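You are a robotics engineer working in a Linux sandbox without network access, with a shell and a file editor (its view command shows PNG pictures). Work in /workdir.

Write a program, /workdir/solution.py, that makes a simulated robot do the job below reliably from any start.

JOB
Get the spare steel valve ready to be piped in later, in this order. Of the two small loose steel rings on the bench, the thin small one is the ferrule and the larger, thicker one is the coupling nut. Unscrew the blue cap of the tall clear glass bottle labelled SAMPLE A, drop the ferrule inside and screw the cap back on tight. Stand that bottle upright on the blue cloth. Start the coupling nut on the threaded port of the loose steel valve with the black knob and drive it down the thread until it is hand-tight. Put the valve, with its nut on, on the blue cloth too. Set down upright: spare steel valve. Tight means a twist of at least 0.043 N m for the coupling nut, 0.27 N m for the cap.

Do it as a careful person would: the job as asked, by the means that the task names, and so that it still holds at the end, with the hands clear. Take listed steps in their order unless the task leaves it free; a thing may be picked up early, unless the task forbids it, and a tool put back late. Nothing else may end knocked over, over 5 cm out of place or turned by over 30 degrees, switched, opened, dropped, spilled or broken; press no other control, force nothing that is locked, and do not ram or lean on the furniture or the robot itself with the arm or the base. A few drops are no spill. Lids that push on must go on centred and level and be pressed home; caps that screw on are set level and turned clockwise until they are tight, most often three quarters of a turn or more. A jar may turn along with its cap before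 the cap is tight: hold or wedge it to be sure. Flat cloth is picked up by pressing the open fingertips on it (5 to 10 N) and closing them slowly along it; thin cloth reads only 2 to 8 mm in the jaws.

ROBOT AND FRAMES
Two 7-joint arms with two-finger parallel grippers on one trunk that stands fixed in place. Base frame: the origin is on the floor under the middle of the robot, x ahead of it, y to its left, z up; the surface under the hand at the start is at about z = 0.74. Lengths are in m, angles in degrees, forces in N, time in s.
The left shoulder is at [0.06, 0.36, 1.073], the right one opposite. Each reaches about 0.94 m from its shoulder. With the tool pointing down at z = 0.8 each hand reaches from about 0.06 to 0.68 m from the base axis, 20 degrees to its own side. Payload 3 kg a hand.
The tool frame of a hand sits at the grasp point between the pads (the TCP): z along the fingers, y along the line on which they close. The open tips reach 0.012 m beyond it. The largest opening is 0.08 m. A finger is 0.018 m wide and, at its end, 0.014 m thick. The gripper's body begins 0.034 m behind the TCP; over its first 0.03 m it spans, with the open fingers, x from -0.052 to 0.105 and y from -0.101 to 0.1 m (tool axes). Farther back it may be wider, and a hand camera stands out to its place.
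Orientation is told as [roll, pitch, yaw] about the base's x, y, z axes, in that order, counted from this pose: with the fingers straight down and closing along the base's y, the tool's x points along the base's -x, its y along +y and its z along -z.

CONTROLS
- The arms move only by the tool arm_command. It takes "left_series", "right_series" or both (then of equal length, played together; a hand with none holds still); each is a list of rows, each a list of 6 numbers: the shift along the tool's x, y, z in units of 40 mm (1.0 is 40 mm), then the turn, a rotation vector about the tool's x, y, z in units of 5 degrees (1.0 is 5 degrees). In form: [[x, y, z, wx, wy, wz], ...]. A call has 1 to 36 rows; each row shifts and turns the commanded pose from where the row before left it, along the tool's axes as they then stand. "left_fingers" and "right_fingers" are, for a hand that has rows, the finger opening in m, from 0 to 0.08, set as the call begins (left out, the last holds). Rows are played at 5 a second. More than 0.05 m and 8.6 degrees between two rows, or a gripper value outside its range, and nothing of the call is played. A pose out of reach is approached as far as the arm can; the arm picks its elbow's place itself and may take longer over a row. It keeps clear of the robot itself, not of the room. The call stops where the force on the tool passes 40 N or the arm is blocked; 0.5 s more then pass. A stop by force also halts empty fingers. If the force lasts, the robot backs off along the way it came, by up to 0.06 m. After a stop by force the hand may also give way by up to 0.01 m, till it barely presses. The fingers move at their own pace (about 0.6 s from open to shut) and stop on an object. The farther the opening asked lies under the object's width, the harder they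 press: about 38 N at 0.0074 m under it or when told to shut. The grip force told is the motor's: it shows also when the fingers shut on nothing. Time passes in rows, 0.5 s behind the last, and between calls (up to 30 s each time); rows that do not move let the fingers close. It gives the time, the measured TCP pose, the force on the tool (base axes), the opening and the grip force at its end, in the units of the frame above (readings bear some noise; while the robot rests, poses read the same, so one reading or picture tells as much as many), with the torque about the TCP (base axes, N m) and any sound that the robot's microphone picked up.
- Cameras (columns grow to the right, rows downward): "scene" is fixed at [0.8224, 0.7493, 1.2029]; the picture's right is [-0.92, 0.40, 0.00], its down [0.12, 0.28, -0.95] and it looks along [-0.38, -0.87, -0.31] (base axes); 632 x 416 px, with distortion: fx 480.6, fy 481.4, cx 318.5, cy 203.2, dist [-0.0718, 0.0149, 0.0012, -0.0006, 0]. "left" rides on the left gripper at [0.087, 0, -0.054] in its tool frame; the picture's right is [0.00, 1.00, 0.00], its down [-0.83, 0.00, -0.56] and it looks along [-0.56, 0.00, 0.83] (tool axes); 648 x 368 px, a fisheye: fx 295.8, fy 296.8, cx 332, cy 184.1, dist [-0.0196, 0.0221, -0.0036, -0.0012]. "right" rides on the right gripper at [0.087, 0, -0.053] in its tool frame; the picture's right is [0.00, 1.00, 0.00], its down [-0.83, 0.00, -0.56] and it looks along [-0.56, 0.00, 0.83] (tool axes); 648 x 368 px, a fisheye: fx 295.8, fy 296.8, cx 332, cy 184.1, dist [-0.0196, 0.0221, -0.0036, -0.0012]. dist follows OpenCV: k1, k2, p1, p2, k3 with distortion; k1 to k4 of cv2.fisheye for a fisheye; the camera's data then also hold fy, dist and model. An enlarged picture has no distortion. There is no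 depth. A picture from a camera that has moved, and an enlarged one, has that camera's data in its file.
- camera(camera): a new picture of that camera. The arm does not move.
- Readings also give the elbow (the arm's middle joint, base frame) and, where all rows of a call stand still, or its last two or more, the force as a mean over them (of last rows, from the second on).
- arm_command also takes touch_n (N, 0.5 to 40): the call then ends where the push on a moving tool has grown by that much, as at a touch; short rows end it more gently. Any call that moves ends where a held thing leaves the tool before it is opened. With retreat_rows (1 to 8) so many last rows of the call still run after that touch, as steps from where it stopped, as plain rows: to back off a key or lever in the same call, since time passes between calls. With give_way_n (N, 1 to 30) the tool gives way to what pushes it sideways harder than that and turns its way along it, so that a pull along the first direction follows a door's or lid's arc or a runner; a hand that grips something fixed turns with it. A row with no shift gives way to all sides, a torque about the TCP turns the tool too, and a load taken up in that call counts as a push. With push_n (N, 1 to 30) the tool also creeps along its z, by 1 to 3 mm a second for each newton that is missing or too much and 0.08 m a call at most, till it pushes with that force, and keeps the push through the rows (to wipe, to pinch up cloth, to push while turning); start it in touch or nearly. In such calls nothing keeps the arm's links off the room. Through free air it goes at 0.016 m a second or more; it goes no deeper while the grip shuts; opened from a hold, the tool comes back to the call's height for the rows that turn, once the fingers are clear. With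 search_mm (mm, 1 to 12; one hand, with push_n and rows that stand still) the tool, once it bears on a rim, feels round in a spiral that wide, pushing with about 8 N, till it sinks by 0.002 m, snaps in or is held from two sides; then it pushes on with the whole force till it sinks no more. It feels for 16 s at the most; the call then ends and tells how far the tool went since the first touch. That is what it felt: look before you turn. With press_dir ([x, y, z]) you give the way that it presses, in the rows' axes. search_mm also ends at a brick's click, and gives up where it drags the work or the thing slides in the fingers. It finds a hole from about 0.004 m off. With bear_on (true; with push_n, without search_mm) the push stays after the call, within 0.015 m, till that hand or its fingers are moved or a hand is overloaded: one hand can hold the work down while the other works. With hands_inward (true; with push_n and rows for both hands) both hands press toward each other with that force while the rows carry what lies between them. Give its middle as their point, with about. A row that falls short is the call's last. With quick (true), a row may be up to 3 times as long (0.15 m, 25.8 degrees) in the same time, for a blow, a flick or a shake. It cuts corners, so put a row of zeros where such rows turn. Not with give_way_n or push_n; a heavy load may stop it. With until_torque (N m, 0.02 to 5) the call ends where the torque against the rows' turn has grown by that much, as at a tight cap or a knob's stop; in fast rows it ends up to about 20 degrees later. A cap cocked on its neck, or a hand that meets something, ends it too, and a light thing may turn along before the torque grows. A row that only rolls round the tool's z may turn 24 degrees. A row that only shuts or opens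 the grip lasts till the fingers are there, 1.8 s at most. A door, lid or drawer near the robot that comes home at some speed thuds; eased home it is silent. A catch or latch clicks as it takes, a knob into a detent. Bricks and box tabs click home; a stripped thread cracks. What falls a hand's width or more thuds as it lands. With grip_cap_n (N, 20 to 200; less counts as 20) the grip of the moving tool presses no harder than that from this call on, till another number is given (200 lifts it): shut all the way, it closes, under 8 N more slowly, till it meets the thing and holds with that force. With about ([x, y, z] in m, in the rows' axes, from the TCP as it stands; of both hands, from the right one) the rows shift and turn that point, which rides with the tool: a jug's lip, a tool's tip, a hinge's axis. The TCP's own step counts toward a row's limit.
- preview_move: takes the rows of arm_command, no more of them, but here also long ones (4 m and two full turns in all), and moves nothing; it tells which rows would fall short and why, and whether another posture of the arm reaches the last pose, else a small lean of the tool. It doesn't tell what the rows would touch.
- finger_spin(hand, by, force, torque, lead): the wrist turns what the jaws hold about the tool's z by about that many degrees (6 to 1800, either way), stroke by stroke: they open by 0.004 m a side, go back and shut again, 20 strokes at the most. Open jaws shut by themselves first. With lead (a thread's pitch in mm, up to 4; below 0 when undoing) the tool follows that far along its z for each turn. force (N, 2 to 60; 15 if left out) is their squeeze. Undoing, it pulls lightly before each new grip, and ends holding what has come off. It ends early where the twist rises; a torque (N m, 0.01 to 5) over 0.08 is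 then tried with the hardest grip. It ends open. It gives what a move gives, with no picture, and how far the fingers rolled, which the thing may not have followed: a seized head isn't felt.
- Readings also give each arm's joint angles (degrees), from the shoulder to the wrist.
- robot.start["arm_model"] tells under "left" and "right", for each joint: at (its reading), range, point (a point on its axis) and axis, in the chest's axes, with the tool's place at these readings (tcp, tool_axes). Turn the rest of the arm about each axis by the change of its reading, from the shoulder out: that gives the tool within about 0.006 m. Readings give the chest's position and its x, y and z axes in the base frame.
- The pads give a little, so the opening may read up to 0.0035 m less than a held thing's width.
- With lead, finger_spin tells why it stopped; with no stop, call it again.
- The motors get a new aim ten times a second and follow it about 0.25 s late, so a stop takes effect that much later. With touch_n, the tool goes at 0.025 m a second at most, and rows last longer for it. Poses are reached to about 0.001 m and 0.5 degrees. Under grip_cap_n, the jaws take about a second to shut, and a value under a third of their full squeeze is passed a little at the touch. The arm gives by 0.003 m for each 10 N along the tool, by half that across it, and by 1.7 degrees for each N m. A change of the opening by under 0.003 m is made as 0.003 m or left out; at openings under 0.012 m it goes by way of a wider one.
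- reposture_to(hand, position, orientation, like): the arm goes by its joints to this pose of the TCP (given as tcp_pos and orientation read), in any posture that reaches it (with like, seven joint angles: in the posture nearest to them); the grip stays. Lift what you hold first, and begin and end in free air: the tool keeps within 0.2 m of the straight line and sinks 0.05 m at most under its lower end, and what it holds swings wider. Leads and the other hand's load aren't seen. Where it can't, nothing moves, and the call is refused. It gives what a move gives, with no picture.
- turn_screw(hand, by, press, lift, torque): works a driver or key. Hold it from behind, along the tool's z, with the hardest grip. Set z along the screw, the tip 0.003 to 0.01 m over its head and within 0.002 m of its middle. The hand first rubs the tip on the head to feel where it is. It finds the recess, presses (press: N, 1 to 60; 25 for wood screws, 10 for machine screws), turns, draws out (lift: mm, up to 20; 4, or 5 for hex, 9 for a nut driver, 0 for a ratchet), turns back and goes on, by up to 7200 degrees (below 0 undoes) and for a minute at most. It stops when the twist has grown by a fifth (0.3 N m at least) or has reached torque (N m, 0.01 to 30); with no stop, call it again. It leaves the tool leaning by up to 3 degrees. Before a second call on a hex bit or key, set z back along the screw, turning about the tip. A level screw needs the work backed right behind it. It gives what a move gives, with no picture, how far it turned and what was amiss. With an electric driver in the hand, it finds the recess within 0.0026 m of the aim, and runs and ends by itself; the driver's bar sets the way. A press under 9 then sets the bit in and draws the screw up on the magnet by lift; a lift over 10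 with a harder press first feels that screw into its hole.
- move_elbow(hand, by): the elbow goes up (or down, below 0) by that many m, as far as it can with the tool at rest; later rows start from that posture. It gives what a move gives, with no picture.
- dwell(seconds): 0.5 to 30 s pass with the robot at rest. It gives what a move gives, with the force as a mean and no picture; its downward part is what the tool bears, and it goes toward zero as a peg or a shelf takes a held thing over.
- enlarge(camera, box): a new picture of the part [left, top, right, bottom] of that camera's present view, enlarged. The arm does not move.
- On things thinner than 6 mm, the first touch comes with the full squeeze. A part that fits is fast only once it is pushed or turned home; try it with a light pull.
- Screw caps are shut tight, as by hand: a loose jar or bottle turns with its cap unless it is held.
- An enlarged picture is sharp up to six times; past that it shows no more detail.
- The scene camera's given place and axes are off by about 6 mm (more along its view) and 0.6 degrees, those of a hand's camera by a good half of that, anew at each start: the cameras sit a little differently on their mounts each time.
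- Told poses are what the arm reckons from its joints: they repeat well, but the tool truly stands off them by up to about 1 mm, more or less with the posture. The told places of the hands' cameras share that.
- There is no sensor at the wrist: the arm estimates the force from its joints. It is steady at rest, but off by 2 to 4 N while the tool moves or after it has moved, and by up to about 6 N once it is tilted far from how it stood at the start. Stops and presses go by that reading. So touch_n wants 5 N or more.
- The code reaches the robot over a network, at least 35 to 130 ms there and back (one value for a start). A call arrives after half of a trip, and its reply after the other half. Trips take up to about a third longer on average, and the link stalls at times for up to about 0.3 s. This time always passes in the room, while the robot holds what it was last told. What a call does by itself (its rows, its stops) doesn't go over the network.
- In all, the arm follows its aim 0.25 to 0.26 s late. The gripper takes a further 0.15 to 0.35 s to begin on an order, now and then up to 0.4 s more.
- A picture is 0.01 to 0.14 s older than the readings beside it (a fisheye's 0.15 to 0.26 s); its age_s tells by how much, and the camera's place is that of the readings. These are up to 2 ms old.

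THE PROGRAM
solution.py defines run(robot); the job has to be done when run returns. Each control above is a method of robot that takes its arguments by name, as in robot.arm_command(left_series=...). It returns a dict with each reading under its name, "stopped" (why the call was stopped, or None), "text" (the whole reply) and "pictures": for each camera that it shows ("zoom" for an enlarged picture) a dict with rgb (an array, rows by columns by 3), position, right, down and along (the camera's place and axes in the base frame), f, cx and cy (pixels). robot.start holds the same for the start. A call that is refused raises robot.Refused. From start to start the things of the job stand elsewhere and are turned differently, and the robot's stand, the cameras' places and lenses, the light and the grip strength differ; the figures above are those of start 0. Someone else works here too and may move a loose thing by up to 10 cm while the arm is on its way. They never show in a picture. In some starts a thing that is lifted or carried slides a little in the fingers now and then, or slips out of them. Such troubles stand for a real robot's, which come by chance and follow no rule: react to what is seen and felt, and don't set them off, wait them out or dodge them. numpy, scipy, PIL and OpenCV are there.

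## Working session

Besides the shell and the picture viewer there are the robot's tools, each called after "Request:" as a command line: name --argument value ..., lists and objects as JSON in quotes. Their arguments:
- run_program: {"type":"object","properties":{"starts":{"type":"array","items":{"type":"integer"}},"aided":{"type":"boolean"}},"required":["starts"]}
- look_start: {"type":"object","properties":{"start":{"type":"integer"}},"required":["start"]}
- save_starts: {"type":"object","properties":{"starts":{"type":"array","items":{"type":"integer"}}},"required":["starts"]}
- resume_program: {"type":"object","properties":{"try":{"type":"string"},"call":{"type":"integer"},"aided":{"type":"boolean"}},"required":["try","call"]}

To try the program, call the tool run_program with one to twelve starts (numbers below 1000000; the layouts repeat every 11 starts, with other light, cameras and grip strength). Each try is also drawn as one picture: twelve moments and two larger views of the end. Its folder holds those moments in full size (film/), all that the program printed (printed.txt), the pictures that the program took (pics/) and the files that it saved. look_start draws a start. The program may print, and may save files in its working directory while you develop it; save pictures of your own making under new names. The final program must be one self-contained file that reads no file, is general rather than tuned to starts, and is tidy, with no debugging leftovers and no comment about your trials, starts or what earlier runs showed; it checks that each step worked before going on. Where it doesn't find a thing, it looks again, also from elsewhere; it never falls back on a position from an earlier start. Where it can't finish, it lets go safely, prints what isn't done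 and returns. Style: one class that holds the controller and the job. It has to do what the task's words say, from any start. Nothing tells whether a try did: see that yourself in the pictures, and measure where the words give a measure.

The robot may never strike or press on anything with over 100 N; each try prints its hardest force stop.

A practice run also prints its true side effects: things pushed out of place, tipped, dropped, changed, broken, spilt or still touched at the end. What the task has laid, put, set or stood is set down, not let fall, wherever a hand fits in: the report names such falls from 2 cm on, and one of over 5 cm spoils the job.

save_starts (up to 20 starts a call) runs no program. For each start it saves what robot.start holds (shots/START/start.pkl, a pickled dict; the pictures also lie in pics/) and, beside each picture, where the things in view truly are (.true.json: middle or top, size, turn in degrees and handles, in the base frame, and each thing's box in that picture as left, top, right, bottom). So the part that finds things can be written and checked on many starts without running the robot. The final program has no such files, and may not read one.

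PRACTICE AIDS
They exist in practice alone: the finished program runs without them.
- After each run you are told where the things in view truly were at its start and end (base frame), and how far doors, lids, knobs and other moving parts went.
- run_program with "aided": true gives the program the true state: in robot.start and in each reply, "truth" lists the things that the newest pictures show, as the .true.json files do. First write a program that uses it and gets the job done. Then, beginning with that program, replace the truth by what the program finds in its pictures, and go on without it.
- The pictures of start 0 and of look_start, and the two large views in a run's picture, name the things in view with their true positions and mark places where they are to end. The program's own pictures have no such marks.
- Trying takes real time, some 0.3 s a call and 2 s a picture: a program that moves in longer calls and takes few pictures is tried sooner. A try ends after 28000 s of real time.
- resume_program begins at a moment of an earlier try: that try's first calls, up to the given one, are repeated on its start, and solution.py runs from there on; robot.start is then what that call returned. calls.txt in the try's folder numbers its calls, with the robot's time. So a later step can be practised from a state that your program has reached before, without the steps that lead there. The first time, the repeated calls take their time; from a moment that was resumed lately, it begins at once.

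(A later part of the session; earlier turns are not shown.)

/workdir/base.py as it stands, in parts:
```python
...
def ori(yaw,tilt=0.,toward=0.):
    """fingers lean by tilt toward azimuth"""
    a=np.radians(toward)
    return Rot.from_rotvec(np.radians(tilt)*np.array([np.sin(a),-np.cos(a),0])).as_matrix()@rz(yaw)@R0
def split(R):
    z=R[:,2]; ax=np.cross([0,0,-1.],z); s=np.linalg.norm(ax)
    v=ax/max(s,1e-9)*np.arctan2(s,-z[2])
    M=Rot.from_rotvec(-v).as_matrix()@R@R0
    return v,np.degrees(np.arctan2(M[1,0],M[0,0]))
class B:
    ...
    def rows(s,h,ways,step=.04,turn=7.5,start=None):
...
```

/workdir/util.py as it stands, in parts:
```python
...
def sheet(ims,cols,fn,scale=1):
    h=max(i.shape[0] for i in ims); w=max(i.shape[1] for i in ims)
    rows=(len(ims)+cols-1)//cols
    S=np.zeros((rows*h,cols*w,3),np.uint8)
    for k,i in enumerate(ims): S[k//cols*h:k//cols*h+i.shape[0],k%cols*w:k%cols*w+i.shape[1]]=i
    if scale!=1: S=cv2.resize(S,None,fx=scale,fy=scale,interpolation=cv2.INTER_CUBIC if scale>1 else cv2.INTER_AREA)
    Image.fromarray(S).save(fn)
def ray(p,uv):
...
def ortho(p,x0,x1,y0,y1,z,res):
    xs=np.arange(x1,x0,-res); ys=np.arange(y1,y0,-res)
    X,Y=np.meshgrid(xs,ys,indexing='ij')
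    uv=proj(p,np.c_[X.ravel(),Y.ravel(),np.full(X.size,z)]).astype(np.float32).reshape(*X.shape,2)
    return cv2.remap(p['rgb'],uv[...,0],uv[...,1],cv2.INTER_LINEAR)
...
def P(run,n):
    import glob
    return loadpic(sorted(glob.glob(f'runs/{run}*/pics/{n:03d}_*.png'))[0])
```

```bash
cd /workdir; cat > data.py <<'E'
import pickle,glob,numpy as np
def load(s):
    f=(glob.glob(f'runs/019_start{s}/data.pkl')+glob.glob(f'runs/018_start{s}/data.pkl'))[0]
    return pickle.load(open(f,'rb'))
E
cat > cal.py <<'E'
import numpy as np,cv2,itertools,time
from scipy.optimize import least_squares
from scipy.spatial.transform import Rotation as Rot
from util import *
from data import load
def corrected(p,x):
    T=p['tool'][1]; Q=T@Rot.from_rotvec(x[3:6]).as_matrix()@T.T
    q=dict(p); q['position']=np.array(p['position'])+T@x[:3]
    for k in('right','down','along'): q[k]=Q@np.array(p[k])
    return q
def calibrate(V,verbose=False):
    sift=cv2.SIFT_create(2500,contrastThreshold=.015); F=[]
    for p in V:
        g=cv2.cvtColor(p['rgb'],cv2.COLOR_RGB2GRAY)
        kp,de=sift.detectAndCompute(g,None)
        F.append((ray(p,np.array([k.pt for k in kp])-.25)@p['tool'][1],de))
    I,J,A,Bb=[],[],[],[]
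    for i,j in itertools.combinations(range(len(V)),2):
        for m,n in cv2.BFMatcher().knnMatch(F[i][1],F[j][1],2):
            if m.distance<.8*n.distance: I.append(i);J.append(j);A.append(F[i][0][m.queryIdx]);Bb.append(F[j][0][m.trainIdx])
    I,J,A,Bb=map(np.array,(I,J,A,Bb))
    T=np.array([p['tool'][1] for p in V]); C=np.array([p['position'] for p in V])
    def meet(x):
        Q=Rot.from_rotvec(x[3:]).as_matrix(); c=C+T@x[:3]
        a=np.einsum('nij,nj->ni',T[I],A@Q.T); b=np.einsum('nij,nj->ni',T[J],Bb@Q.T)
        n=np.cross(a,b); s=np.linalg.norm(n,axis=1)+1e-9; n/=s[:,None]; d=c[J]-c[I]
        ra=np.sum(np.cross(d,b)*n,1)/s; rb=np.sum(np.cross(d,a)*n,1)/s
        return np.sum(d*n,1)/np.hypot(ra,rb),c[I]+a*ra[:,None],np.minimum(ra,rb),s
    x=np.zeros(6)
    for gate,fs in((.03,.005),(.008,.002),(.005,.0015)):
        e,X,r,s=meet(x); ok=(abs(e)<gate)&(r>.15)&(r<.9)&(s>.1)&(X[:,2]>.7)&(X[:,2]<1)
        o=least_squares(lambda x:np.r_[meet(x)[0][ok],x[:3]*.3,x[3:]*.15],x,loss='cauchy',f_scale=fs,x_scale=.01); x=o.x
    e,X,r,s=meet(x); ok&=s>.3
    z=X[ok,2]; z0=.74
    for _ in range(5): z0=np.median(z[abs(z-z0)<.006])
    if verbose: print('n',ok.sum(),'mad px',np.median(abs(e[ok]))*296,'x',np.round(x[:3]*1e3,1),np.degrees(x[3:]).round(2),'z',round(z0,4))
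    return x,X[ok]
def capc(p,z=.882):
    im=p['rgb'].astype(int); m=(im[...,2]-im[...,0]>50)&(im[...,2]>1.45*im[...,1])
    return m
if __name__=='__main__':
    for s in range(11):
        D,T=load(s); t=time.time()
        x,X=calibrate([p for p in D if p['tag']=='s'],True)
        x2,_=calibrate([p for p in D if p['tag'][-1]!='z'],True)
        print(s,time.time()-t)
E
python3 cal.py
```

```text
n 369 mad px 0.3301670109160061 x [-0.5 -1.5  0.5] [ 0.25  0.03 -0.31] z 0.7404
n 1217 mad px 0.35194367030088236 x [ 0.1 -1.8  0.4] [ 0.23 -0.02 -0.3 ] z 0.7404
0 3.91399884223938
n 323 mad px 0.27776536674031527 x [-3.   0.4  1.1] [ 0.21  0.27 -0.02] z 0.7389
n 1105 mad px 0.28586116734927836 x [-2.1 -0.4  1.1] [ 0.15  0.17 -0.05] z 0.7389
1 2.5205678939819336
n 426 mad px 0.2984397331318332 x [ 1.6  1.3 -7. ] [0.19 0.13 0.09] z 0.7407
n 1469 mad px 0.30905880447955814 x [ 1.9  1.1 -5.9] [0.19 0.07 0.09] z 0.7397
2 4.492229461669922
n 575 mad px 0.23699670397458097 x [ 0.9  1.9 -3.9] [-0.08  0.14  0.12] z 0.7404
n 1914 mad px 0.25816482105981 x [ 1.6  1.9 -4. ] [-0.08  0.07  0.11] z 0.7405
3 3.5270841121673584
n 398 mad px 0.31359927034214563 x [-4.  -2.8  6.7] [-0.24  0.25 -0.11] z 0.7414
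n 1352 mad px 0.32796671023796187 x [-4.2 -3.2  8.3] [-0.27  0.24 -0.13] z 0.7392
4 3.0655875205993652
n 318 mad px 0.3462181280496565 x [-4.2 -0.5  3. ] [0.08 0.41 0.17] z 0.7396
n 983 mad px 0.38120261799064104 x [-3.6 -0.9  3.6] [0.05 0.34 0.17] z 0.7394
5 4.0327630043029785
n 349 mad px 0.36803745962086326 x [-4.1  2.8  2.8] [ 0.04 -0.35 -0.05] z 0.7405
n 1302 mad px 0.36780386888004507 x [-3.9  2.5  3.7] [ 0.01 -0.37 -0.05] z 0.74
6 3.940758466720581
n 390 mad px 0.30175799289739363 x [ 4.3  2.5 -2.6] [-0.24  0.2   0.13] z 0.7391
n 1205 mad px 0.28879788656689115 x [ 5.1  2.2 -3.2] [-0.27  0.14  0.12] z 0.7402
7 2.4409234523773193
n 318 mad px 0.38497592255919266 x [ 4.9  1.1 -3.1] [ 0.1   0.23 -0.03] z 0.7388
n 750 mad px 0.3949699010050837 x [ 5.3  1.  -4.2] [ 0.09  0.23 -0.  ] z 0.74
8 3.926922559738159
n 430 mad px 0.3365917656329702 x [ 3.   3.2 -9.4] [ 0.26 -0.11 -0.09] z 0.742
n 1226 mad px 0.3573532027576413 x [ 3.2  2.8 -7.2] [ 0.25 -0.19 -0.13] z 0.7397
9 3.6460769176483154
n 409 mad px 0.25926089253976004 x [-1.7 -1.9 -4.8] [0.29 0.22 0.09] z 0.7398
n 1557 mad px 0.26076762584491336 x [-2.2 -2.6 -4.4] [0.23 0.27 0.06] z 0.7395
10 3.2391536235809326
```

```bash
cd /workdir; cat > prep.py <<'E'
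from cal import *
import pickle
out={}
for s in range(11):
    D,T=load(s)
    x,_=calibrate([p for p in D if p['tag'][-1]!='z'])
    c=T['wiping cloth']; 
    out[s]=([corrected(p,x) for p in D],T,x)
pickle.dump(out,open('v/cal.pkl','wb'))
E
python3 prep.py; cat > t2.py <<'E'
from util import *
O=pickle.load(open('v/cal.pkl','rb')); ims=[]
for s in [0,1,3,4,5,8,9,10]:
    D,T,x=O[s]; c=T['wiping cloth']; nut=np.array([.9+c[0]-.417,-.165+c[1]-.148,.755])
    for tag,P,z,w in(('nutz',nut,.755,.03),('ferz',T['steel ferrule'],.748,.03),('valz',T['spare angle valve'],.84,.03),('capz',T['cap'],.882,.04)):
        for p in [p for p in D if p['tag']==tag]:
            ims.append(ortho(p,P[0]-w,P[0]+w,P[1]-w,P[1]+w,z,w/90)[:180,:180])
sheet(ims,8,'v/s.png')
E
python3 t2.py
```

```text
(no output)
```

View /workdir/v/s.png

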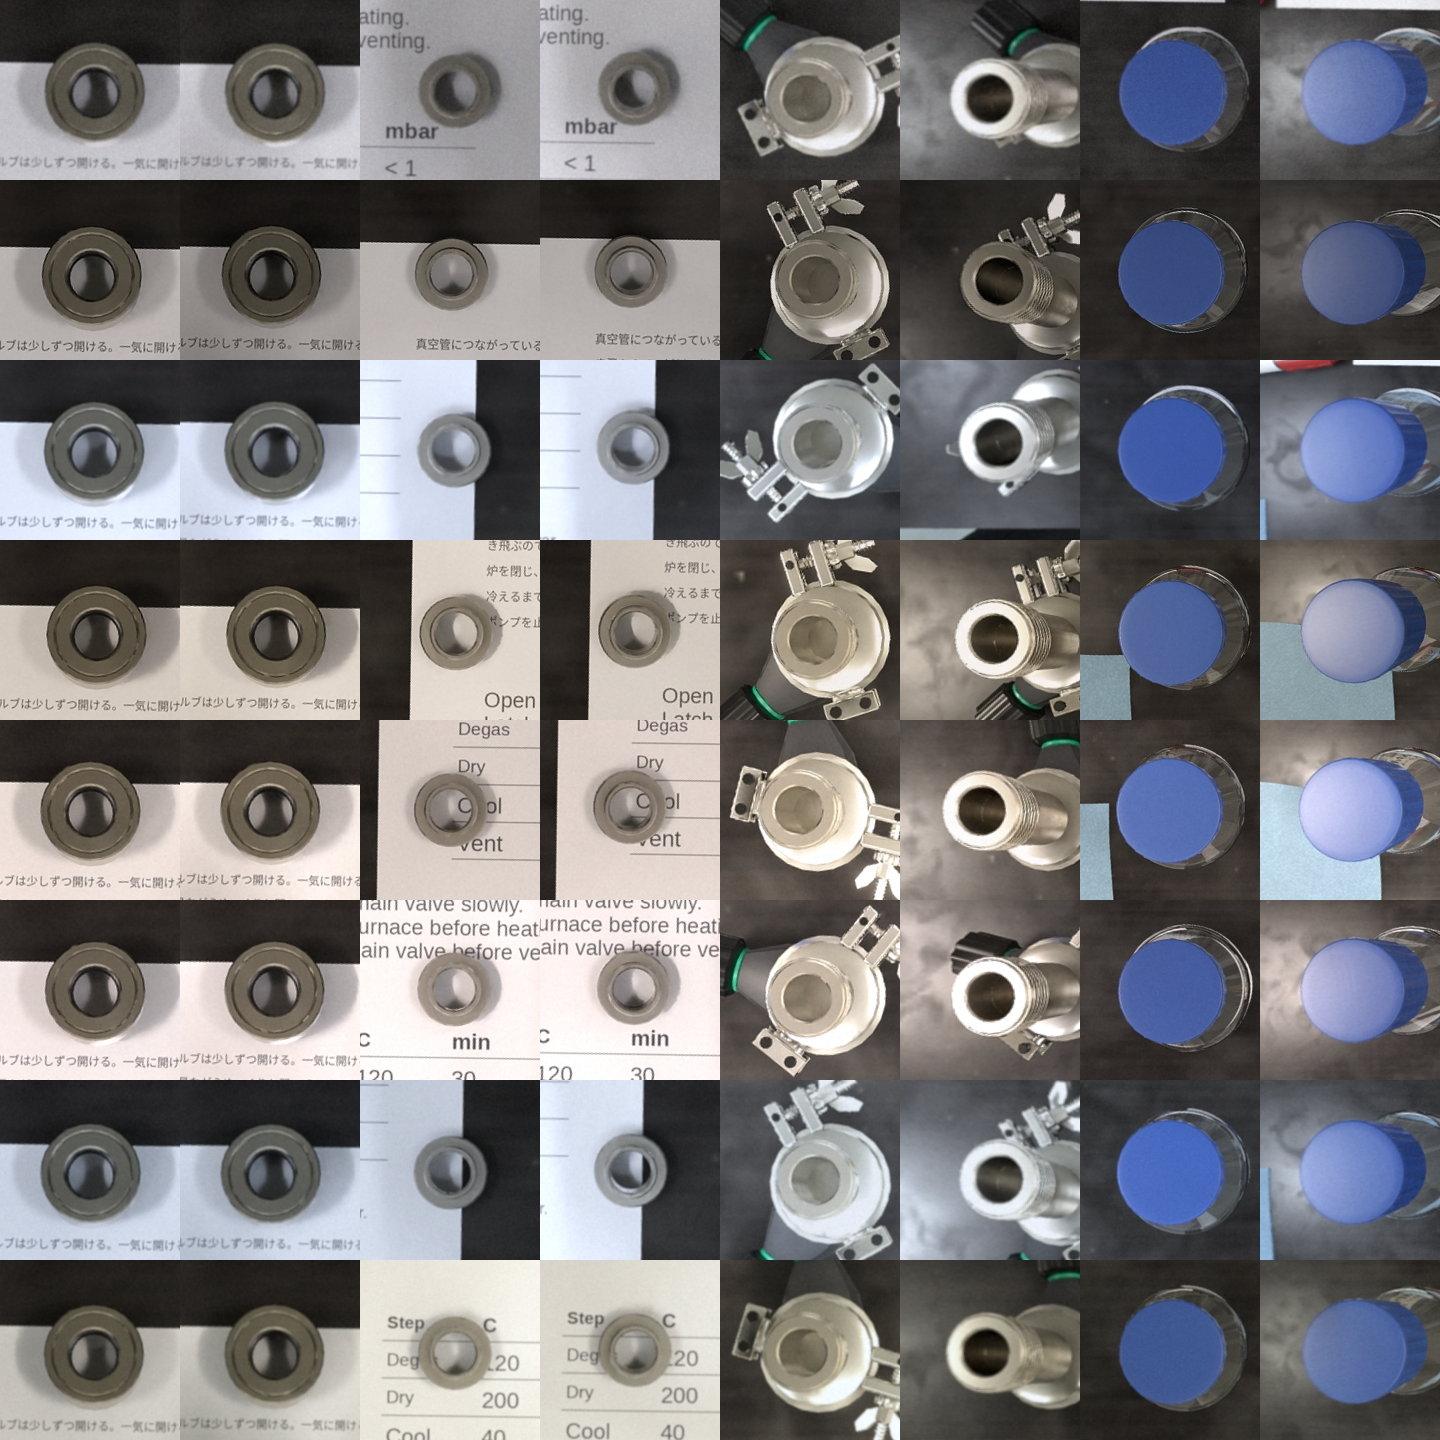

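```bash
cd /workdir; cat > t3.py <<'E'
from util import *
from scipy import ndimage
O=pickle.load(open('v/cal.pkl','rb'))
def field(im,sig,eps):
    g=cv2.GaussianBlur(np.log(im.astype(np.float32)+15),(0,0),sig)
    gx=cv2.Sobel(g,-1,1,0)/8; gy=cv2.Sobel(g,-1,0,1)/8
    a=(gx*gx-gy*gy).sum(2); b=(2*gx*gy).sum(2); m=(gx*gx+gy*gy).sum(2)+3*eps**2
    return a/m,b/m
def kern(r,w):
    n=int(r+3*w)+1; y,x=np.mgrid[-n:n+1,-n:n+1]; d=np.hypot(x,y); k=np.exp(-.5*((d-r)/w)**2); k/=k.sum(); t=2*np.arctan2(y,x)
    return (k*np.cos(t)).astype(np.float32),(k*np.sin(t)).astype(np.float32)
res=.00025
for tag,name,z0,zs in(('nutz','nut',.755,[.755]),('ferz','steel ferrule',.748,[.748,.745,.742]),('valz','spare angle valve',.84,[.84,.80,.796,.792]),('capz','cap',.882,[.882,.879])):
  for z in zs:
    rs=np.arange(.006,.0265,.0005); acc=[]; off=[]
    for s in range(11):
        D,T,x=O[s]; c=T['wiping cloth']; P=np.array([.9+c[0]-.417,-.165+c[1]-.148,.755]) if name=='nut' else T[name]
        w=.035; F=[field(ortho(p,P[0]-w,P[0]+w,P[1]-w,P[1]+w,z,res),1.5,.04) for p in D if p['tag']==tag]
        a=sum(f[0] for f in F)/2; b=sum(f[1] for f in F)/2; row=[]; o=[]
        for r in rs:
            k=kern(r/res,1.); S=cv2.filter2D(a,-1,k[0])+cv2.filter2D(b,-1,k[1]); S=S[128:153,128:153]
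            row.append(S.max()); o.append(-(np.array(np.unravel_index(S.argmax(),S.shape))-12)*res*1e3)
        acc.append(row); off.append(o)
    m=np.mean(acc,0); off=np.array(off)
    print(name,z,[(round(rs[i]*1e3,1),round(float(m[i]),2),off[:,i].mean(0).round(1).tolist(),off[:,i].std(0).round(1).tolist()) for i in range(1,len(rs)-1) if m[i]>=m[i-1] and m[i]>=m[i+1] and m[i]>.12])
E
python3 t3.py | sed 's/np.float64//g'
```

```text
nut 0.755 [((8.5), 0.75, [-1.4, -1.0], [0.5, 0.6]), ((11.0), 0.38, [-1.7, 2.3], [1.2, 0.8]), ((12.5), 0.46, [2.8, -1.3], [0.3, 1.5]), ((16.5), 0.8, [-0.9, -0.9], [0.5, 0.6])]
steel ferrule 0.748 [((7.0), 0.51, [-0.6, -0.9], [0.6, 0.6]), ((9.5), 0.39, [-0.2, 0.8], [1.3, 2.0]), ((12.0), 0.53, [-0.2, -0.6], [0.5, 0.6])]
steel ferrule 0.745 [((7.5), 0.5, [-0.9, -0.8], [0.5, 0.6]), ((10.0), 0.4, [1.0, -0.2], [1.4, 1.6]), ((12.5), 0.56, [-0.2, -0.9], [0.5, 0.7])]
steel ferrule 0.742 [((7.0), 0.48, [-0.9, -1.0], [0.6, 0.7]), ((10.0), 0.4, [0.3, -0.0], [1.6, 1.7]), ((12.5), 0.6, [-0.5, -0.9], [0.5, 0.6])]
spare angle valve 0.84 [((8.0), 0.74, [-1.2, -0.2], [1.9, 2.2]), ((10.5), 0.39, [-0.3, 0.9], [2.2, 1.8]), ((13.5), 0.46, [-1.0, -0.6], [1.8, 2.1]), ((18.5), 0.21, [0.4, -1.9], [1.5, 2.0])]
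spare angle valve 0.8 [((9.5), 0.21, [-1.0, 1.0], [0.8, 2.1]), ((12.0), 0.2, [-1.2, 0.8], [1.8, 1.6]), ((14.5), 0.16, [-1.0, -0.6], [1.6, 2.4]), ((20.5), 0.35, [-0.4, -0.2], [2.2, 1.9]), ((23.0), 0.47, [-1.1, 0.0], [1.9, 2.0])]
spare angle valve 0.796 [((7.0), 0.16, [-1.4, 0.2], [1.3, 1.8]), ((10.0), 0.18, [-1.1, 1.5], [1.0, 1.8]), ((12.5), 0.19, [-0.9, 1.4], [2.2, 1.8]), ((20.5), 0.36, [-0.3, 0.4], [2.4, 2.1]), ((23.5), 0.52, [-1.1, 0.1], [1.9, 2.0])]
spare angle valve 0.792 [((7.5), 0.15, [-1.1, 1.3], [1.8, 1.5]), ((8.5), 0.15, [-1.2, 1.2], [2.0, 1.5]), ((10.5), 0.16, [-1.1, 1.9], [1.9, 1.5]), ((12.5), 0.17, [-0.6, 1.3], [2.5, 2.2]), ((23.5), 0.56, [-1.2, 0.8], [1.9, 1.9])]
cap 0.882 [((23.5), 0.52, [-0.6, -0.2], [0.4, 0.5])]
cap 0.879 [((23.5), 0.57, [-1.0, 0.9], [0.5, 0.5])]
```

```bash
cd /workdir; cat > t4.py <<'E'
from util import *
import time,sys
O=pickle.load(open('v/cal.pkl','rb'))
def field(im,sig,eps):
    g=cv2.GaussianBlur(np.log(im.astype(np.float32)+15),(0,0),sig)
    gx=cv2.Sobel(g,-1,1,0)/8; gy=cv2.Sobel(g,-1,0,1)/8
    a=(gx*gx-gy*gy).sum(2); b=(2*gx*gy).sum(2); m=(gx*gx+gy*gy).sum(2)+3*eps**2
    return a/m,b/m
def kern(r,w):
    n=int(r+3*w)+1; y,x=np.mgrid[-n:n+1,-n:n+1]; d=np.hypot(x,y); k=np.exp(-.5*((d-r)/w)**2); k/=k.sum(); t=2*np.arctan2(y,x)
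    return (k*np.cos(t)).astype(np.float32),(k*np.sin(t)).astype(np.float32)
PARTS={'nut':[(.0084,.755),(.0164,.755)],'steel ferrule':[(.0072,.745),(.0124,.745)],'spare angle valve':[(.008,.84),(.0135,.84),(.0235,.793)],'cap':[(.0234,.881)]}
res=.001; X0,X1,Y0,Y1=.2,1.05,-.72,.4
for s in range(11):
    D,T,x=O[s]; c=T['wiping cloth']; T['nut']=np.array([.9+c[0]-.417,-.165+c[1]-.148,.755]); t0=time.time()
    V=[p for p in D if p['tag']=='s']; line=f'{s} '
    for name,cs in PARTS.items():
        S=[]
        for p in V:
            F={}; tot=0
            for r,z in cs:
                if z not in F: F[z]=field(ortho(p,X0,X1,Y0,Y1,z,res),.8,.04)
                k=kern(r/res,.7); tot=tot+cv2.filter2D(F[z][0],-1,k[0])+cv2.filter2D(F[z][1],-1,k[1])
            S.append(tot/len(cs))
        S=np.sort(S,0)[-3:].mean(0); pk=[]
        for i in range(3):
            a,b=np.unravel_index(S.argmax(),S.shape); P=np.array([X1-a*res,Y1-b*res]); v=S[a,b]
            who=[n for n in PARTS if np.linalg.norm(T[n][:2]-P)<.008]
            pk.append(f"{v:.2f}{'*' if name in who else who[0][:3] if who else np.round(P-c[:2]+[.417,.148],2)}"); S[max(0,a-20):a+20,max(0,b-20):b+20]=-1
        line+=f'| {name[:5]} '+' '.join(pk)
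    print(line,round(time.time()-t0),flush=True)
E
python3 t4.py
```

```text
0 | nut 0.49* 0.37[ 0.96 -0.23] 0.35[0.65 0.08]| steel 0.45* 0.44[0.65 0.09] 0.43[ 0.97 -0.23]| spare 0.65* 0.21[ 0.99 -0.13] 0.21[ 0.97 -0.35]| cap 0.80* 0.34[0.76 0.18] 0.32[0.84 0.19] 8
1 | nut 0.65* 0.40[ 0.96 -0.23] 0.33[ 0.89 -0.1 ]| steel 0.45* 0.42nut 0.39[ 0.97 -0.23]| spare 0.65* 0.27[ 0.88 -0.14] 0.21[ 0.83 -0.29]| cap 0.85* 0.43[0.84 0.2 ] 0.38[0.78 0.2 ] 8
2 | nut 0.61* 0.41[ 0.77 -0.1 ] 0.39[ 0.96 -0.23]| steel 0.55* 0.41[ 0.97 -0.23] 0.40[0.65 0.09]| spare 0.57* 0.22[ 0.83 -0.29] 0.21[ 0.88 -0.14]| cap 0.82* 0.43[0.9  0.19] 0.41[0.84 0.2 ] 8
3 | nut 0.63* 0.35[ 0.96 -0.23] 0.35[0.65 0.08]| steel 0.49* 0.39[0.65 0.08] 0.38[ 0.97 -0.23]| spare 0.61* 0.27[ 0.83 -0.28] 0.22[ 0.85 -0.29]| cap 0.80* 0.40[0.58 0.39] 0.38[0.9  0.18] 8
4 | nut 0.62* 0.40[ 0.95 -0.23] 0.39[ 0.83 -0.08]| steel 0.56* 0.47nut 0.40[ 0.96 -0.23]| spare 0.51* 0.23[ 0.81 -0.21] 0.22[ 0.83 -0.29]| cap 0.89* 0.45[0.89 0.17] 0.41[0.84 0.2 ] 8
5 | nut 0.67* 0.43[ 0.96 -0.23] 0.34[0.65 0.08]| steel 0.48* 0.42[ 0.91 -0.16] 0.40[ 0.97 -0.23]| spare 0.68* 0.23[ 0.88 -0.14] 0.23[ 0.83 -0.29]| cap 0.84* 0.42[0.78 0.19] 0.41[0.9  0.18] 8
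6 | nut 0.51* 0.37[0.65 0.08] 0.34[ 1.04 -0.18]| steel 0.46* 0.40[0.65 0.08] 0.40[0.97 0.09]| spare 0.68* 0.30[ 0.83 -0.28] 0.21[ 1.01 -0.27]| cap 0.77* 0.37[0.72 0.19] 0.36[0.62 0.36] 8
7 | nut 0.69* 0.41[ 0.96 -0.23] 0.38[ 0.77 -0.08]| steel 0.55* 0.43[ 0.97 -0.23] 0.39[ 0.91 -0.16]| spare 0.68* 0.23[ 0.88 -0.14] 0.21[ 0.83 -0.29]| cap 0.81* 0.43[0.9  0.18] 0.37[0.78 0.2 ] 8
8 | nut 0.60* 0.43[ 0.96 -0.23] 0.33[0.65 0.08]| steel 0.48* 0.46[ 0.97 -0.23] 0.37[ 0.91 -0.16]| spare 0.66* 0.23[ 0.87 -0.15] 0.21[ 0.91 -0.26]| cap 0.81* 0.40[0.84 0.18] 0.37[0.78 0.19] 8
9 | nut 0.50* 0.36[0.64 0.08] 0.35[ 0.96 -0.23]| steel 0.43* 0.42[ 0.97 -0.23] 0.41[0.65 0.09]| spare 0.56* 0.26[ 0.83 -0.29] 0.22[ 1.01 -0.39]| cap 0.82* 0.39[0.9  0.18] 0.36[0.78 0.19] 8
10 | nut 0.45* 0.39[0.64 0.08] 0.37[ 0.95 -0.23]| steel 0.47* 0.47[0.97 0.08] 0.43[0.65 0.09]| spare 0.55* 0.24[ 0.83 -0.29] 0.23[ 0.59 -0.02]| cap 0.85* 0.36[0.78 0.19] 0.35[0.72 0.19] 8
```

```bash
cd /workdir; cat > t5.py <<'E'
from util import *
import time,sys
O=pickle.load(open('v/cal.pkl','rb'))
def field(im,sig,eps):
    g=cv2.GaussianBlur(np.log(im.astype(np.float32)+15),(0,0),sig)
    gx=cv2.Sobel(g,-1,1,0)/8; gy=cv2.Sobel(g,-1,0,1)/8
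    a=(gx*gx-gy*gy).sum(2); b=(2*gx*gy).sum(2); m=(gx*gx+gy*gy).sum(2)+3*eps**2
    return a/m,b/m
NS=6
def sectors(F,r,w):
    n=int(r+3*w)+1; y,x=np.mgrid[-n:n+1,-n:n+1]; t=np.arctan2(y,x); ring=np.exp(-.5*((np.hypot(x,y)-r)/w)**2); out=[]
    for i in range(NS):
        k=ring*np.exp(8*np.cos(t-2*np.pi*i/NS)); k/=k.sum()
        out.append(cv2.filter2D(F[0],-1,(k*np.cos(2*t)).astype(np.float32))+cv2.filter2D(F[1],-1,(k*np.sin(2*t)).astype(np.float32)))
    return np.array(out)
PARTS={'nut':[(.0084,.755),(.0164,.755)],'steel ferrule':[(.0072,.745),(.0124,.745)],'spare angle valve':[(.008,.84),(.0135,.84),(.0235,.793)],'cap':[(.0234,.881)]}
def score(p,box,cs,res,sig,eps):
    F={}; S=[]
    for r,z in cs:
        if z not in F: F[z]=field(ortho(p,*box,z,res),sig,eps)
        s=sectors(F[z],r/res,.7*max(1,.0005/res)); S.append(s.mean(0)-.7*s.std(0))
    S=np.array(S); return S.mean(0)*.5+.5*S.min(0)
def peaks(S,box,res,T,name,c,n=3):
    pk=[]
    for i in range(n):
        a,b=np.unravel_index(S.argmax(),S.shape); P=np.array([box[1]-a*res,box[3]-b*res]); v=S[a,b]
        who=[n for n in PARTS if np.linalg.norm(T[n][:2]-P)<.008]; m=int(.02/res)
        pk.append(f"{v:.2f}{'*' if name in who else who[0][:3] if who else np.round(P-c[:2]+[.417,.148],2)}"); S[max(0,a-m):a+m,max(0,b-m):b+m]=-1
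    return ' '.join(pk)
if __name__=='__main__':
  for s in range(11):
    D,T,x=O[s]; c=T['wiping cloth']; T['nut']=np.array([.9+c[0]-.417,-.165+c[1]-.148,.755]); t0=time.time()
    V=[p for p in D if p['tag']=='s']; line=f'{s} '; box=(.55,1.05,-.6,.2)
    for name in ['nut','steel ferrule']:
        S=np.sort([score(p,box,PARTS[name],.001,.7,.03) for p in V],0)[-3:].mean(0)
        line+=f'| {name[:5]} '+peaks(S,box,.001,T,name,c,2)
    line+='\n      '
    for name,tag in zip(PARTS,['nutz','ferz','valz','capz']):
        P=T[name]; box=(P[0]-.11,P[0]+.11,P[1]-.11,P[1]+.11)
        for p in [p for p in D if p['tag']==tag]:
            line+=f'|{name[:3]} '+peaks(score(p,box,PARTS[name],.0005,1,.025),box,.0005,T,name,c,2).split('[')[0]
    print(line,round(time.time()-t0),flush=True)
E
python3 t5.py
```

```text
0 | nut 0.38* 0.20[ 0.95 -0.24]| steel 0.35* 0.26[ 0.97 -0.23]
      |nut 0.77* 0.15|nut 0.74* 0.17|ste 0.59* 0.13|ste 0.58* 0.14|spa 0.51* 0.04|spa 0.52* 0.03|cap 0.80* 0.25|cap 0.67* 0.22 7
1 | nut 0.53* 0.19[ 0.96 -0.23]| steel 0.28nut 0.25*
      |nut 0.84* 0.16ste|nut 0.84* 0.17ste|ste 0.69* 0.39nut|ste 0.67* 0.44nut|spa 0.44* 0.09|spa 0.32* 0.04|cap 0.83* 0.14|cap 0.80* 0.24 7
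2 | nut 0.54* 0.21[ 0.77 -0.1 ]| steel 0.38* 0.25[ 0.97 -0.23]
      |nut 0.77* 0.16|nut 0.79* 0.14|ste 0.66* 0.09|ste 0.54* 0.32|spa 0.46* 0.07|spa 0.46* 0.04|cap 0.81* 0.12|cap 0.76* 0.24 8
3 | nut 0.55* 0.20[ 1.   -0.11]| steel 0.29* 0.25[ 0.97 -0.23]
      |nut 0.71* 0.16|nut 0.73* 0.17|ste 0.67* 0.16|ste 0.71* 0.14|spa 0.43* 0.03|spa 0.42* 0.08|cap 0.81* 0.23|cap 0.72* 0.21 8
4 | nut 0.48* 0.20[ 0.83 -0.08]| steel 0.39* 0.25nut
      |nut 0.78* 0.20ste|nut 0.75* 0.28|ste 0.58* 0.08|ste 0.52* 0.09|spa 0.51* 0.06|spa 0.35* 0.05|cap 0.85* 0.16|cap 0.70* 0.18 8
5 | nut 0.60* 0.20[ 0.96 -0.23]| steel 0.32* 0.25[ 0.91 -0.16]
      |nut 0.78* 0.17|nut 0.76* 0.15|ste 0.52* 0.08|ste 0.46* 0.07|spa 0.47* 0.05|spa 0.41* 0.05|cap 0.87* 0.17|cap 0.65* 0.21 8
6 | nut 0.37* 0.15[ 0.95 -0.23]| steel 0.34* 0.23[0.65 0.08]
      |nut 0.73* 0.15|nut 0.72* 0.21|ste 0.61* 0.07|ste 0.55* 0.07|spa 0.51* 0.07|spa 0.40* 0.04|cap 0.83* 0.16|cap 0.60* 0.27 8
7 | nut 0.59* 0.21[ 0.96 -0.23]| steel 0.35* 0.28[ 0.97 -0.23]
      |nut 0.77* 0.15|nut 0.83* 0.16|ste 0.60* 0.09|ste 0.54* 0.08|spa 0.40* 0.02|spa 0.37* 0.07|cap 0.81* 0.15|cap 0.83* 0.25 8
8 | nut 0.44* 0.21[ 0.96 -0.23]| steel 0.31* 0.27[ 0.97 -0.23]
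      |nut 0.75* 0.13|nut 0.74* 0.17|ste 0.53* 0.08|ste 0.55* 0.10nut|spa 0.50* 0.07|spa 0.40* 0.04|cap 0.81* 0.21|cap 0.68* 0.24 8
9 | nut 0.35* 0.16[ 0.95 -0.23]| steel 0.24[ 0.97 -0.23] 0.24[0.65 0.08]
      |nut 0.72* 0.15|nut 0.75* 0.15|ste 0.69* 0.14|ste 0.68* 0.14|spa 0.45* 0.10|spa 0.37* 0.05|cap 0.83* 0.22|cap 0.64* 0.20 8
10 | nut 0.31* 0.22[ 0.95 -0.24]| steel 0.30* 0.29[ 0.96 -0.23]
      |nut 0.73* 0.14|nut 0.75* 0.16|ste 0.59* 0.09|ste 0.50* 0.09|spa 0.36* 0.07|spa 0.40* 0.03|cap 0.87* 0.20|cap 0.78* 0.24 8
```

```bash
cd /workdir; cat > t6.py <<'E'
from util import *
import time,sys
O=pickle.load(open('v/cal.pkl','rb'))
def mask(p):
    H,W=p['rgb'].shape[:2]; v,u=np.mgrid[:H,:W]
    d=ray(p,np.c_[u.ravel(),v.ravel()])@p['tool'][1]; c=(np.array(p['position'])-p['tool'][0])@p['tool'][1]
    t=(.02-c[0])/np.minimum(d[:,0],-1e-6); h=c+d*t[:,None]
    m=((h[:,2]<.028)&(abs(h[:,1])>.026)&(abs(h[:,1])<.085)|(h[:,2]<-.018)).reshape(H,W)
    return ~(m|(np.hypot(u-p['cx'],v-p['cy'])>305))
def heights(V,box,res):
    zs=np.arange(.74,.96,.008); G=[]
    for p in V:
        g=np.log(cv2.cvtColor(p['rgb'],cv2.COLOR_RGB2GRAY).astype(np.float32)+15)
        G.append(dict(p,rgb=np.dstack([cv2.GaussianBlur(g,(0,0),1.),mask(p).astype(np.float32)])))
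    C=[]
    for z in zs:
        gs=[];ms=[]
        for p in G:
            o=ortho(p,*box,z,res); m=cv2.erode((o[...,1]>.99).astype(np.uint8),np.ones((3,3))).astype(np.float32)
            g=(cv2.Sobel(o[...,0],-1,1,0)+1j*cv2.Sobel(o[...,0],-1,0,1))/8
            gs.append(m*g/np.sqrt(abs(g)**2+.03**2)); ms.append(m)
        gs=np.array(gs); n=sum(ms)
        agree=(abs(gs.sum(0))**2-(abs(gs)**2).sum(0))/np.maximum(n*(n-1),12)
        C.append(cv2.GaussianBlur(agree.astype(np.float32),(0,0),2.5))
    C=np.array(C); return zs[C.argmax(0)],C.max(0),C[:2].max(0)
if __name__=='__main__':
  ims=[]
  for s in [0,3,6,10]:
    D,T,x=O[s]; t0=time.time(); V=[p for p in D if p['tag']=='s']; box=(.2,1.1,-.8,.4); res=.003
    Z,c,c0=heights(V,box,res); print(time.time()-t0)
    im=cv2.applyColorMap(np.clip((Z-.74)/.21*255,0,255).astype(np.uint8),cv2.COLORMAP_TURBO)[...,::-1].copy(); im[c<.12]=0
    os_=np.array([np.where(ortho(dict(p,rgb=mask(p).astype(np.uint8)),*box,.74,res)[...,None]>0,ortho(p,*box,.74,res),np.nan) for p in V])
    med=np.nan_to_num(np.nanmedian(os_,0)).astype(np.uint8)
    ims+=[med,im,np.dstack([np.clip(c*400,0,255).astype(np.uint8)]*3)]
  sheet(ims,3,'v/s.png',1.15)
E
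python3 t6.py 2>/dev/null
```

```text
2.2059695720672607
2.0043482780456543
1.9919798374176025
1.9631366729736328
```

View /workdir/v/s.png

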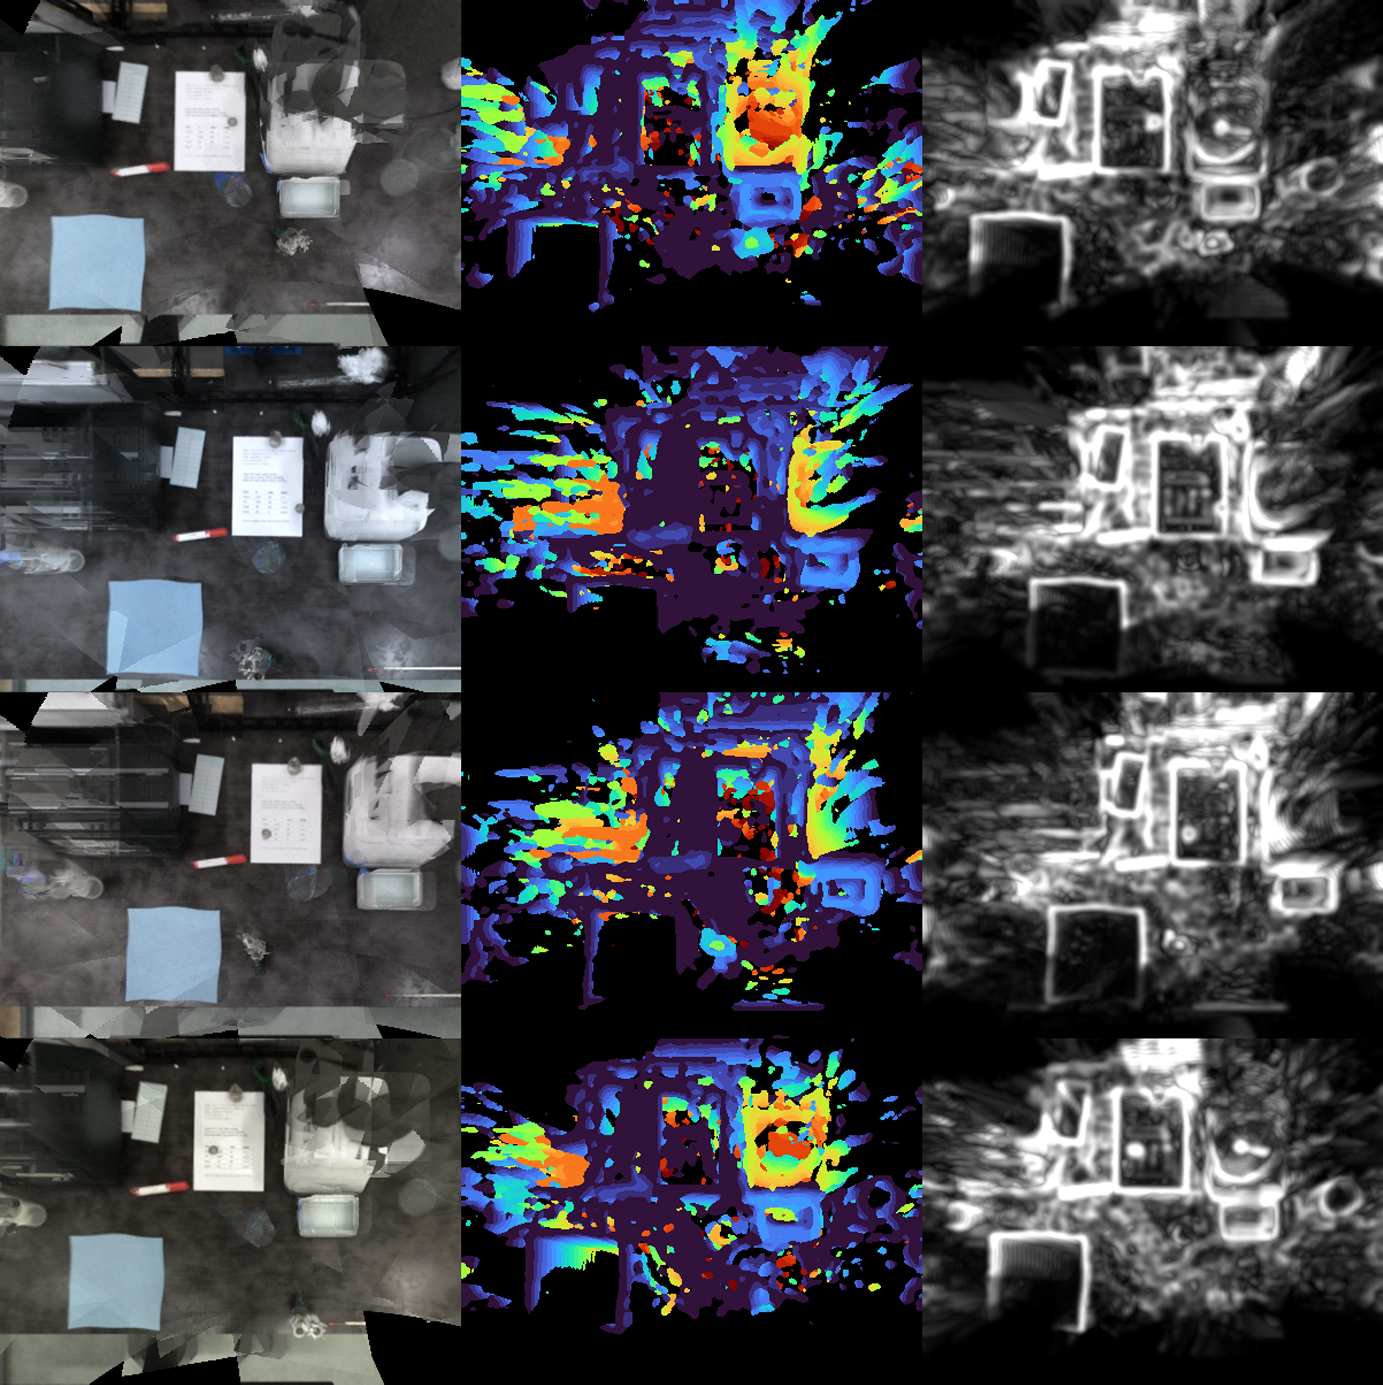

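```bash
cd /workdir; cat > t7.py <<'E'
from t6 import *
from scipy import ndimage
def heights(V,box,res,lam=.6,mu=.5,pen=.03,jump=.5):
    zs=np.arange(.74,.95,.008); G=[]
    for p in V:
        g=np.log(cv2.cvtColor(p['rgb'],cv2.COLOR_RGB2GRAY).astype(np.float32)+15)
        G.append(dict(p,rgb=np.dstack([cv2.GaussianBlur(g,(0,0),1.),mask(p).astype(np.float32)])))
    C=[]; gain=None
    for z in zs:
        o=np.array([ortho(p,*box,z,res) for p in G]); m=ndimage.minimum_filter(o[...,1]>.99,(1,3,3)); L=o[...,0]
        n=m.sum(0)
        if gain is None:
            mean=(L*m).sum(0)/np.maximum(n,1); gain=np.array([np.median((l-mean)[k&(n>2)]) for l,k in zip(L,m)])[:,None,None]
        L=L-gain
        gy,gx=np.gradient(L,axis=(1,2)); g=gx+1j*gy; g=g/np.sqrt(abs(g)**2+.03**2)
        tot=0; cnt=0
        for i in range(len(V)):
            for j in range(i):
                w=m[i]&m[j]
                tot=tot+w*((g[i]*g[j].conj()).real-lam*.5*abs(g[i]-g[j])**2+mu*(.5-np.minimum(abs(L[i]-L[j]),.6)/.6)); cnt=cnt+w
        C.append(cv2.GaussianBlur((tot/(cnt+2)).astype(np.float32),(0,0),1.5)-pen*min(z-.74,.05)/.05)
    C=-np.array(C); A=0
    for ax in(1,2):
        for rev in(1,-1):
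            K=np.moveaxis(C,ax,0)[::rev].copy()
            for i in range(1,len(K)):
                p=K[i-1]-K[i-1].min(0); K[i]+=np.minimum(np.minimum(p,ndimage.minimum_filter1d(p,3,0)+.15*jump),jump)
            A=A+np.moveaxis(K[::rev],0,ax)
    return zs[A.argmin(0)]
if __name__=='__main__':
  ims=[]
  for s in [0,3,6,10,1,8]:
    D,T,x=O[s]; t0=time.time(); V=[p for p in D if p['tag']=='s']; box=(.2,1.1,-.8,.4); res=.004
    for k in [dict(jump=1),dict(jump=3),dict(jump=3,lam=1.2,mu=1,pen=.05)]:
        Z=heights(V,box,res,**k); Z=ndimage.grey_opening(Z,(5,5))
        ims.append(cv2.applyColorMap(np.clip((Z-.74)/.21*255,0,255).astype(np.uint8),cv2.COLORMAP_TURBO)[...,::-1].copy())
    print(time.time()-t0)
  sheet(ims,3,'v/s.png',1.1)
E
python3 t7.py 2>&1 | tail -3
```

```text
5.019799709320068
4.8633341789245605
4.941906213760376
```

View /workdir/v/s.png

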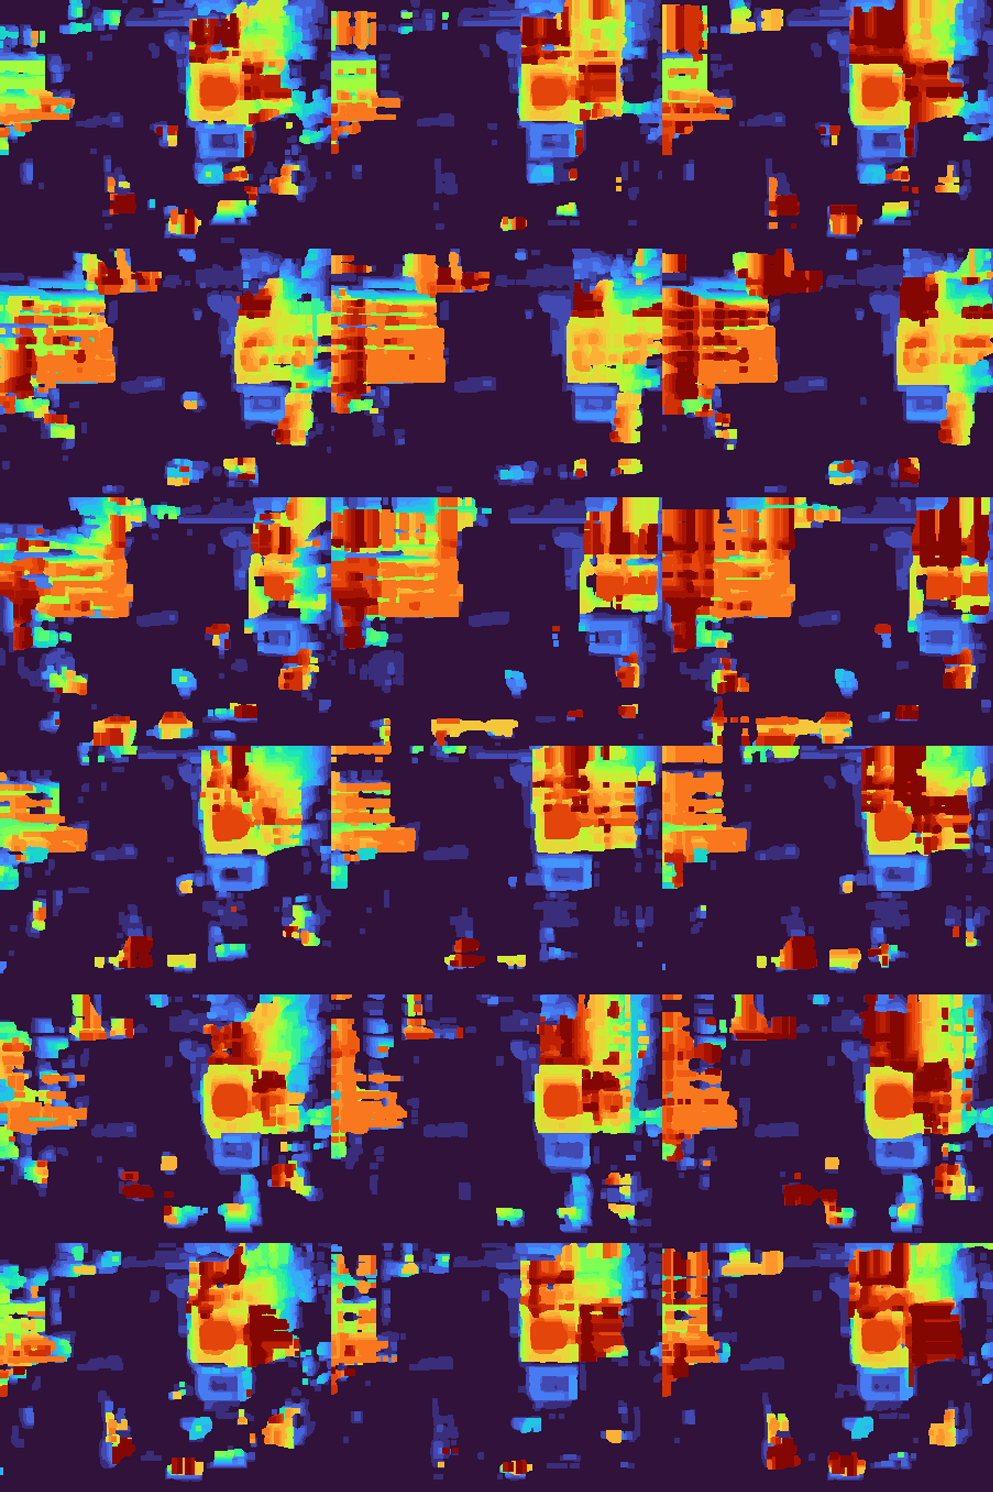

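```bash
cd /workdir; python3 - <<'E'
from util import *
import glob
f=sorted(glob.glob('runs/015_start1/film/*.png'))
sheet([np.array(Image.open(x).convert('RGB')) for x in (f[2],f[6])],2,'v/s.png')
E
```

```text
(no output)
```

View /workdir/v/s.png

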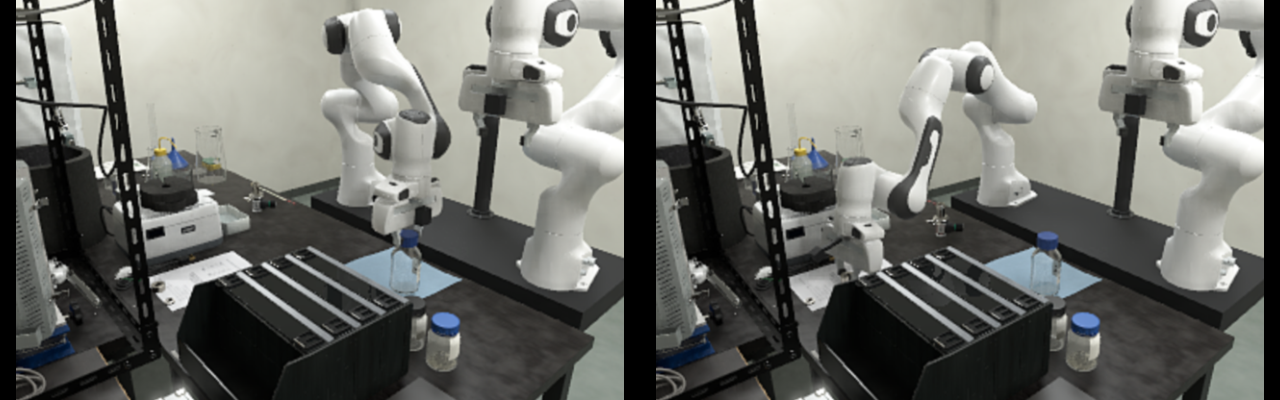

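```bash
cd /workdir; cat > e15.py <<'E'
import pickle
def run(robot):
    b=B(robot); h='right'; D=[]
    def prev(p,R):
        o=robot.preview_move(right_series=b.rows(h,[(p,R)],.08,20)); print({k:v for k,v in o.items() if k not in('pictures','truth')})
    prev([.6,-.3,1.],ori(90)); prev([1.0,-.3,.8],ori(180)); prev([.6,-.3,.77],ori(185,47,5)); prev([.299,-.269,.838],ori(20))
E
cat base.py e15.py > solution.py
```

```text
(no output)
```

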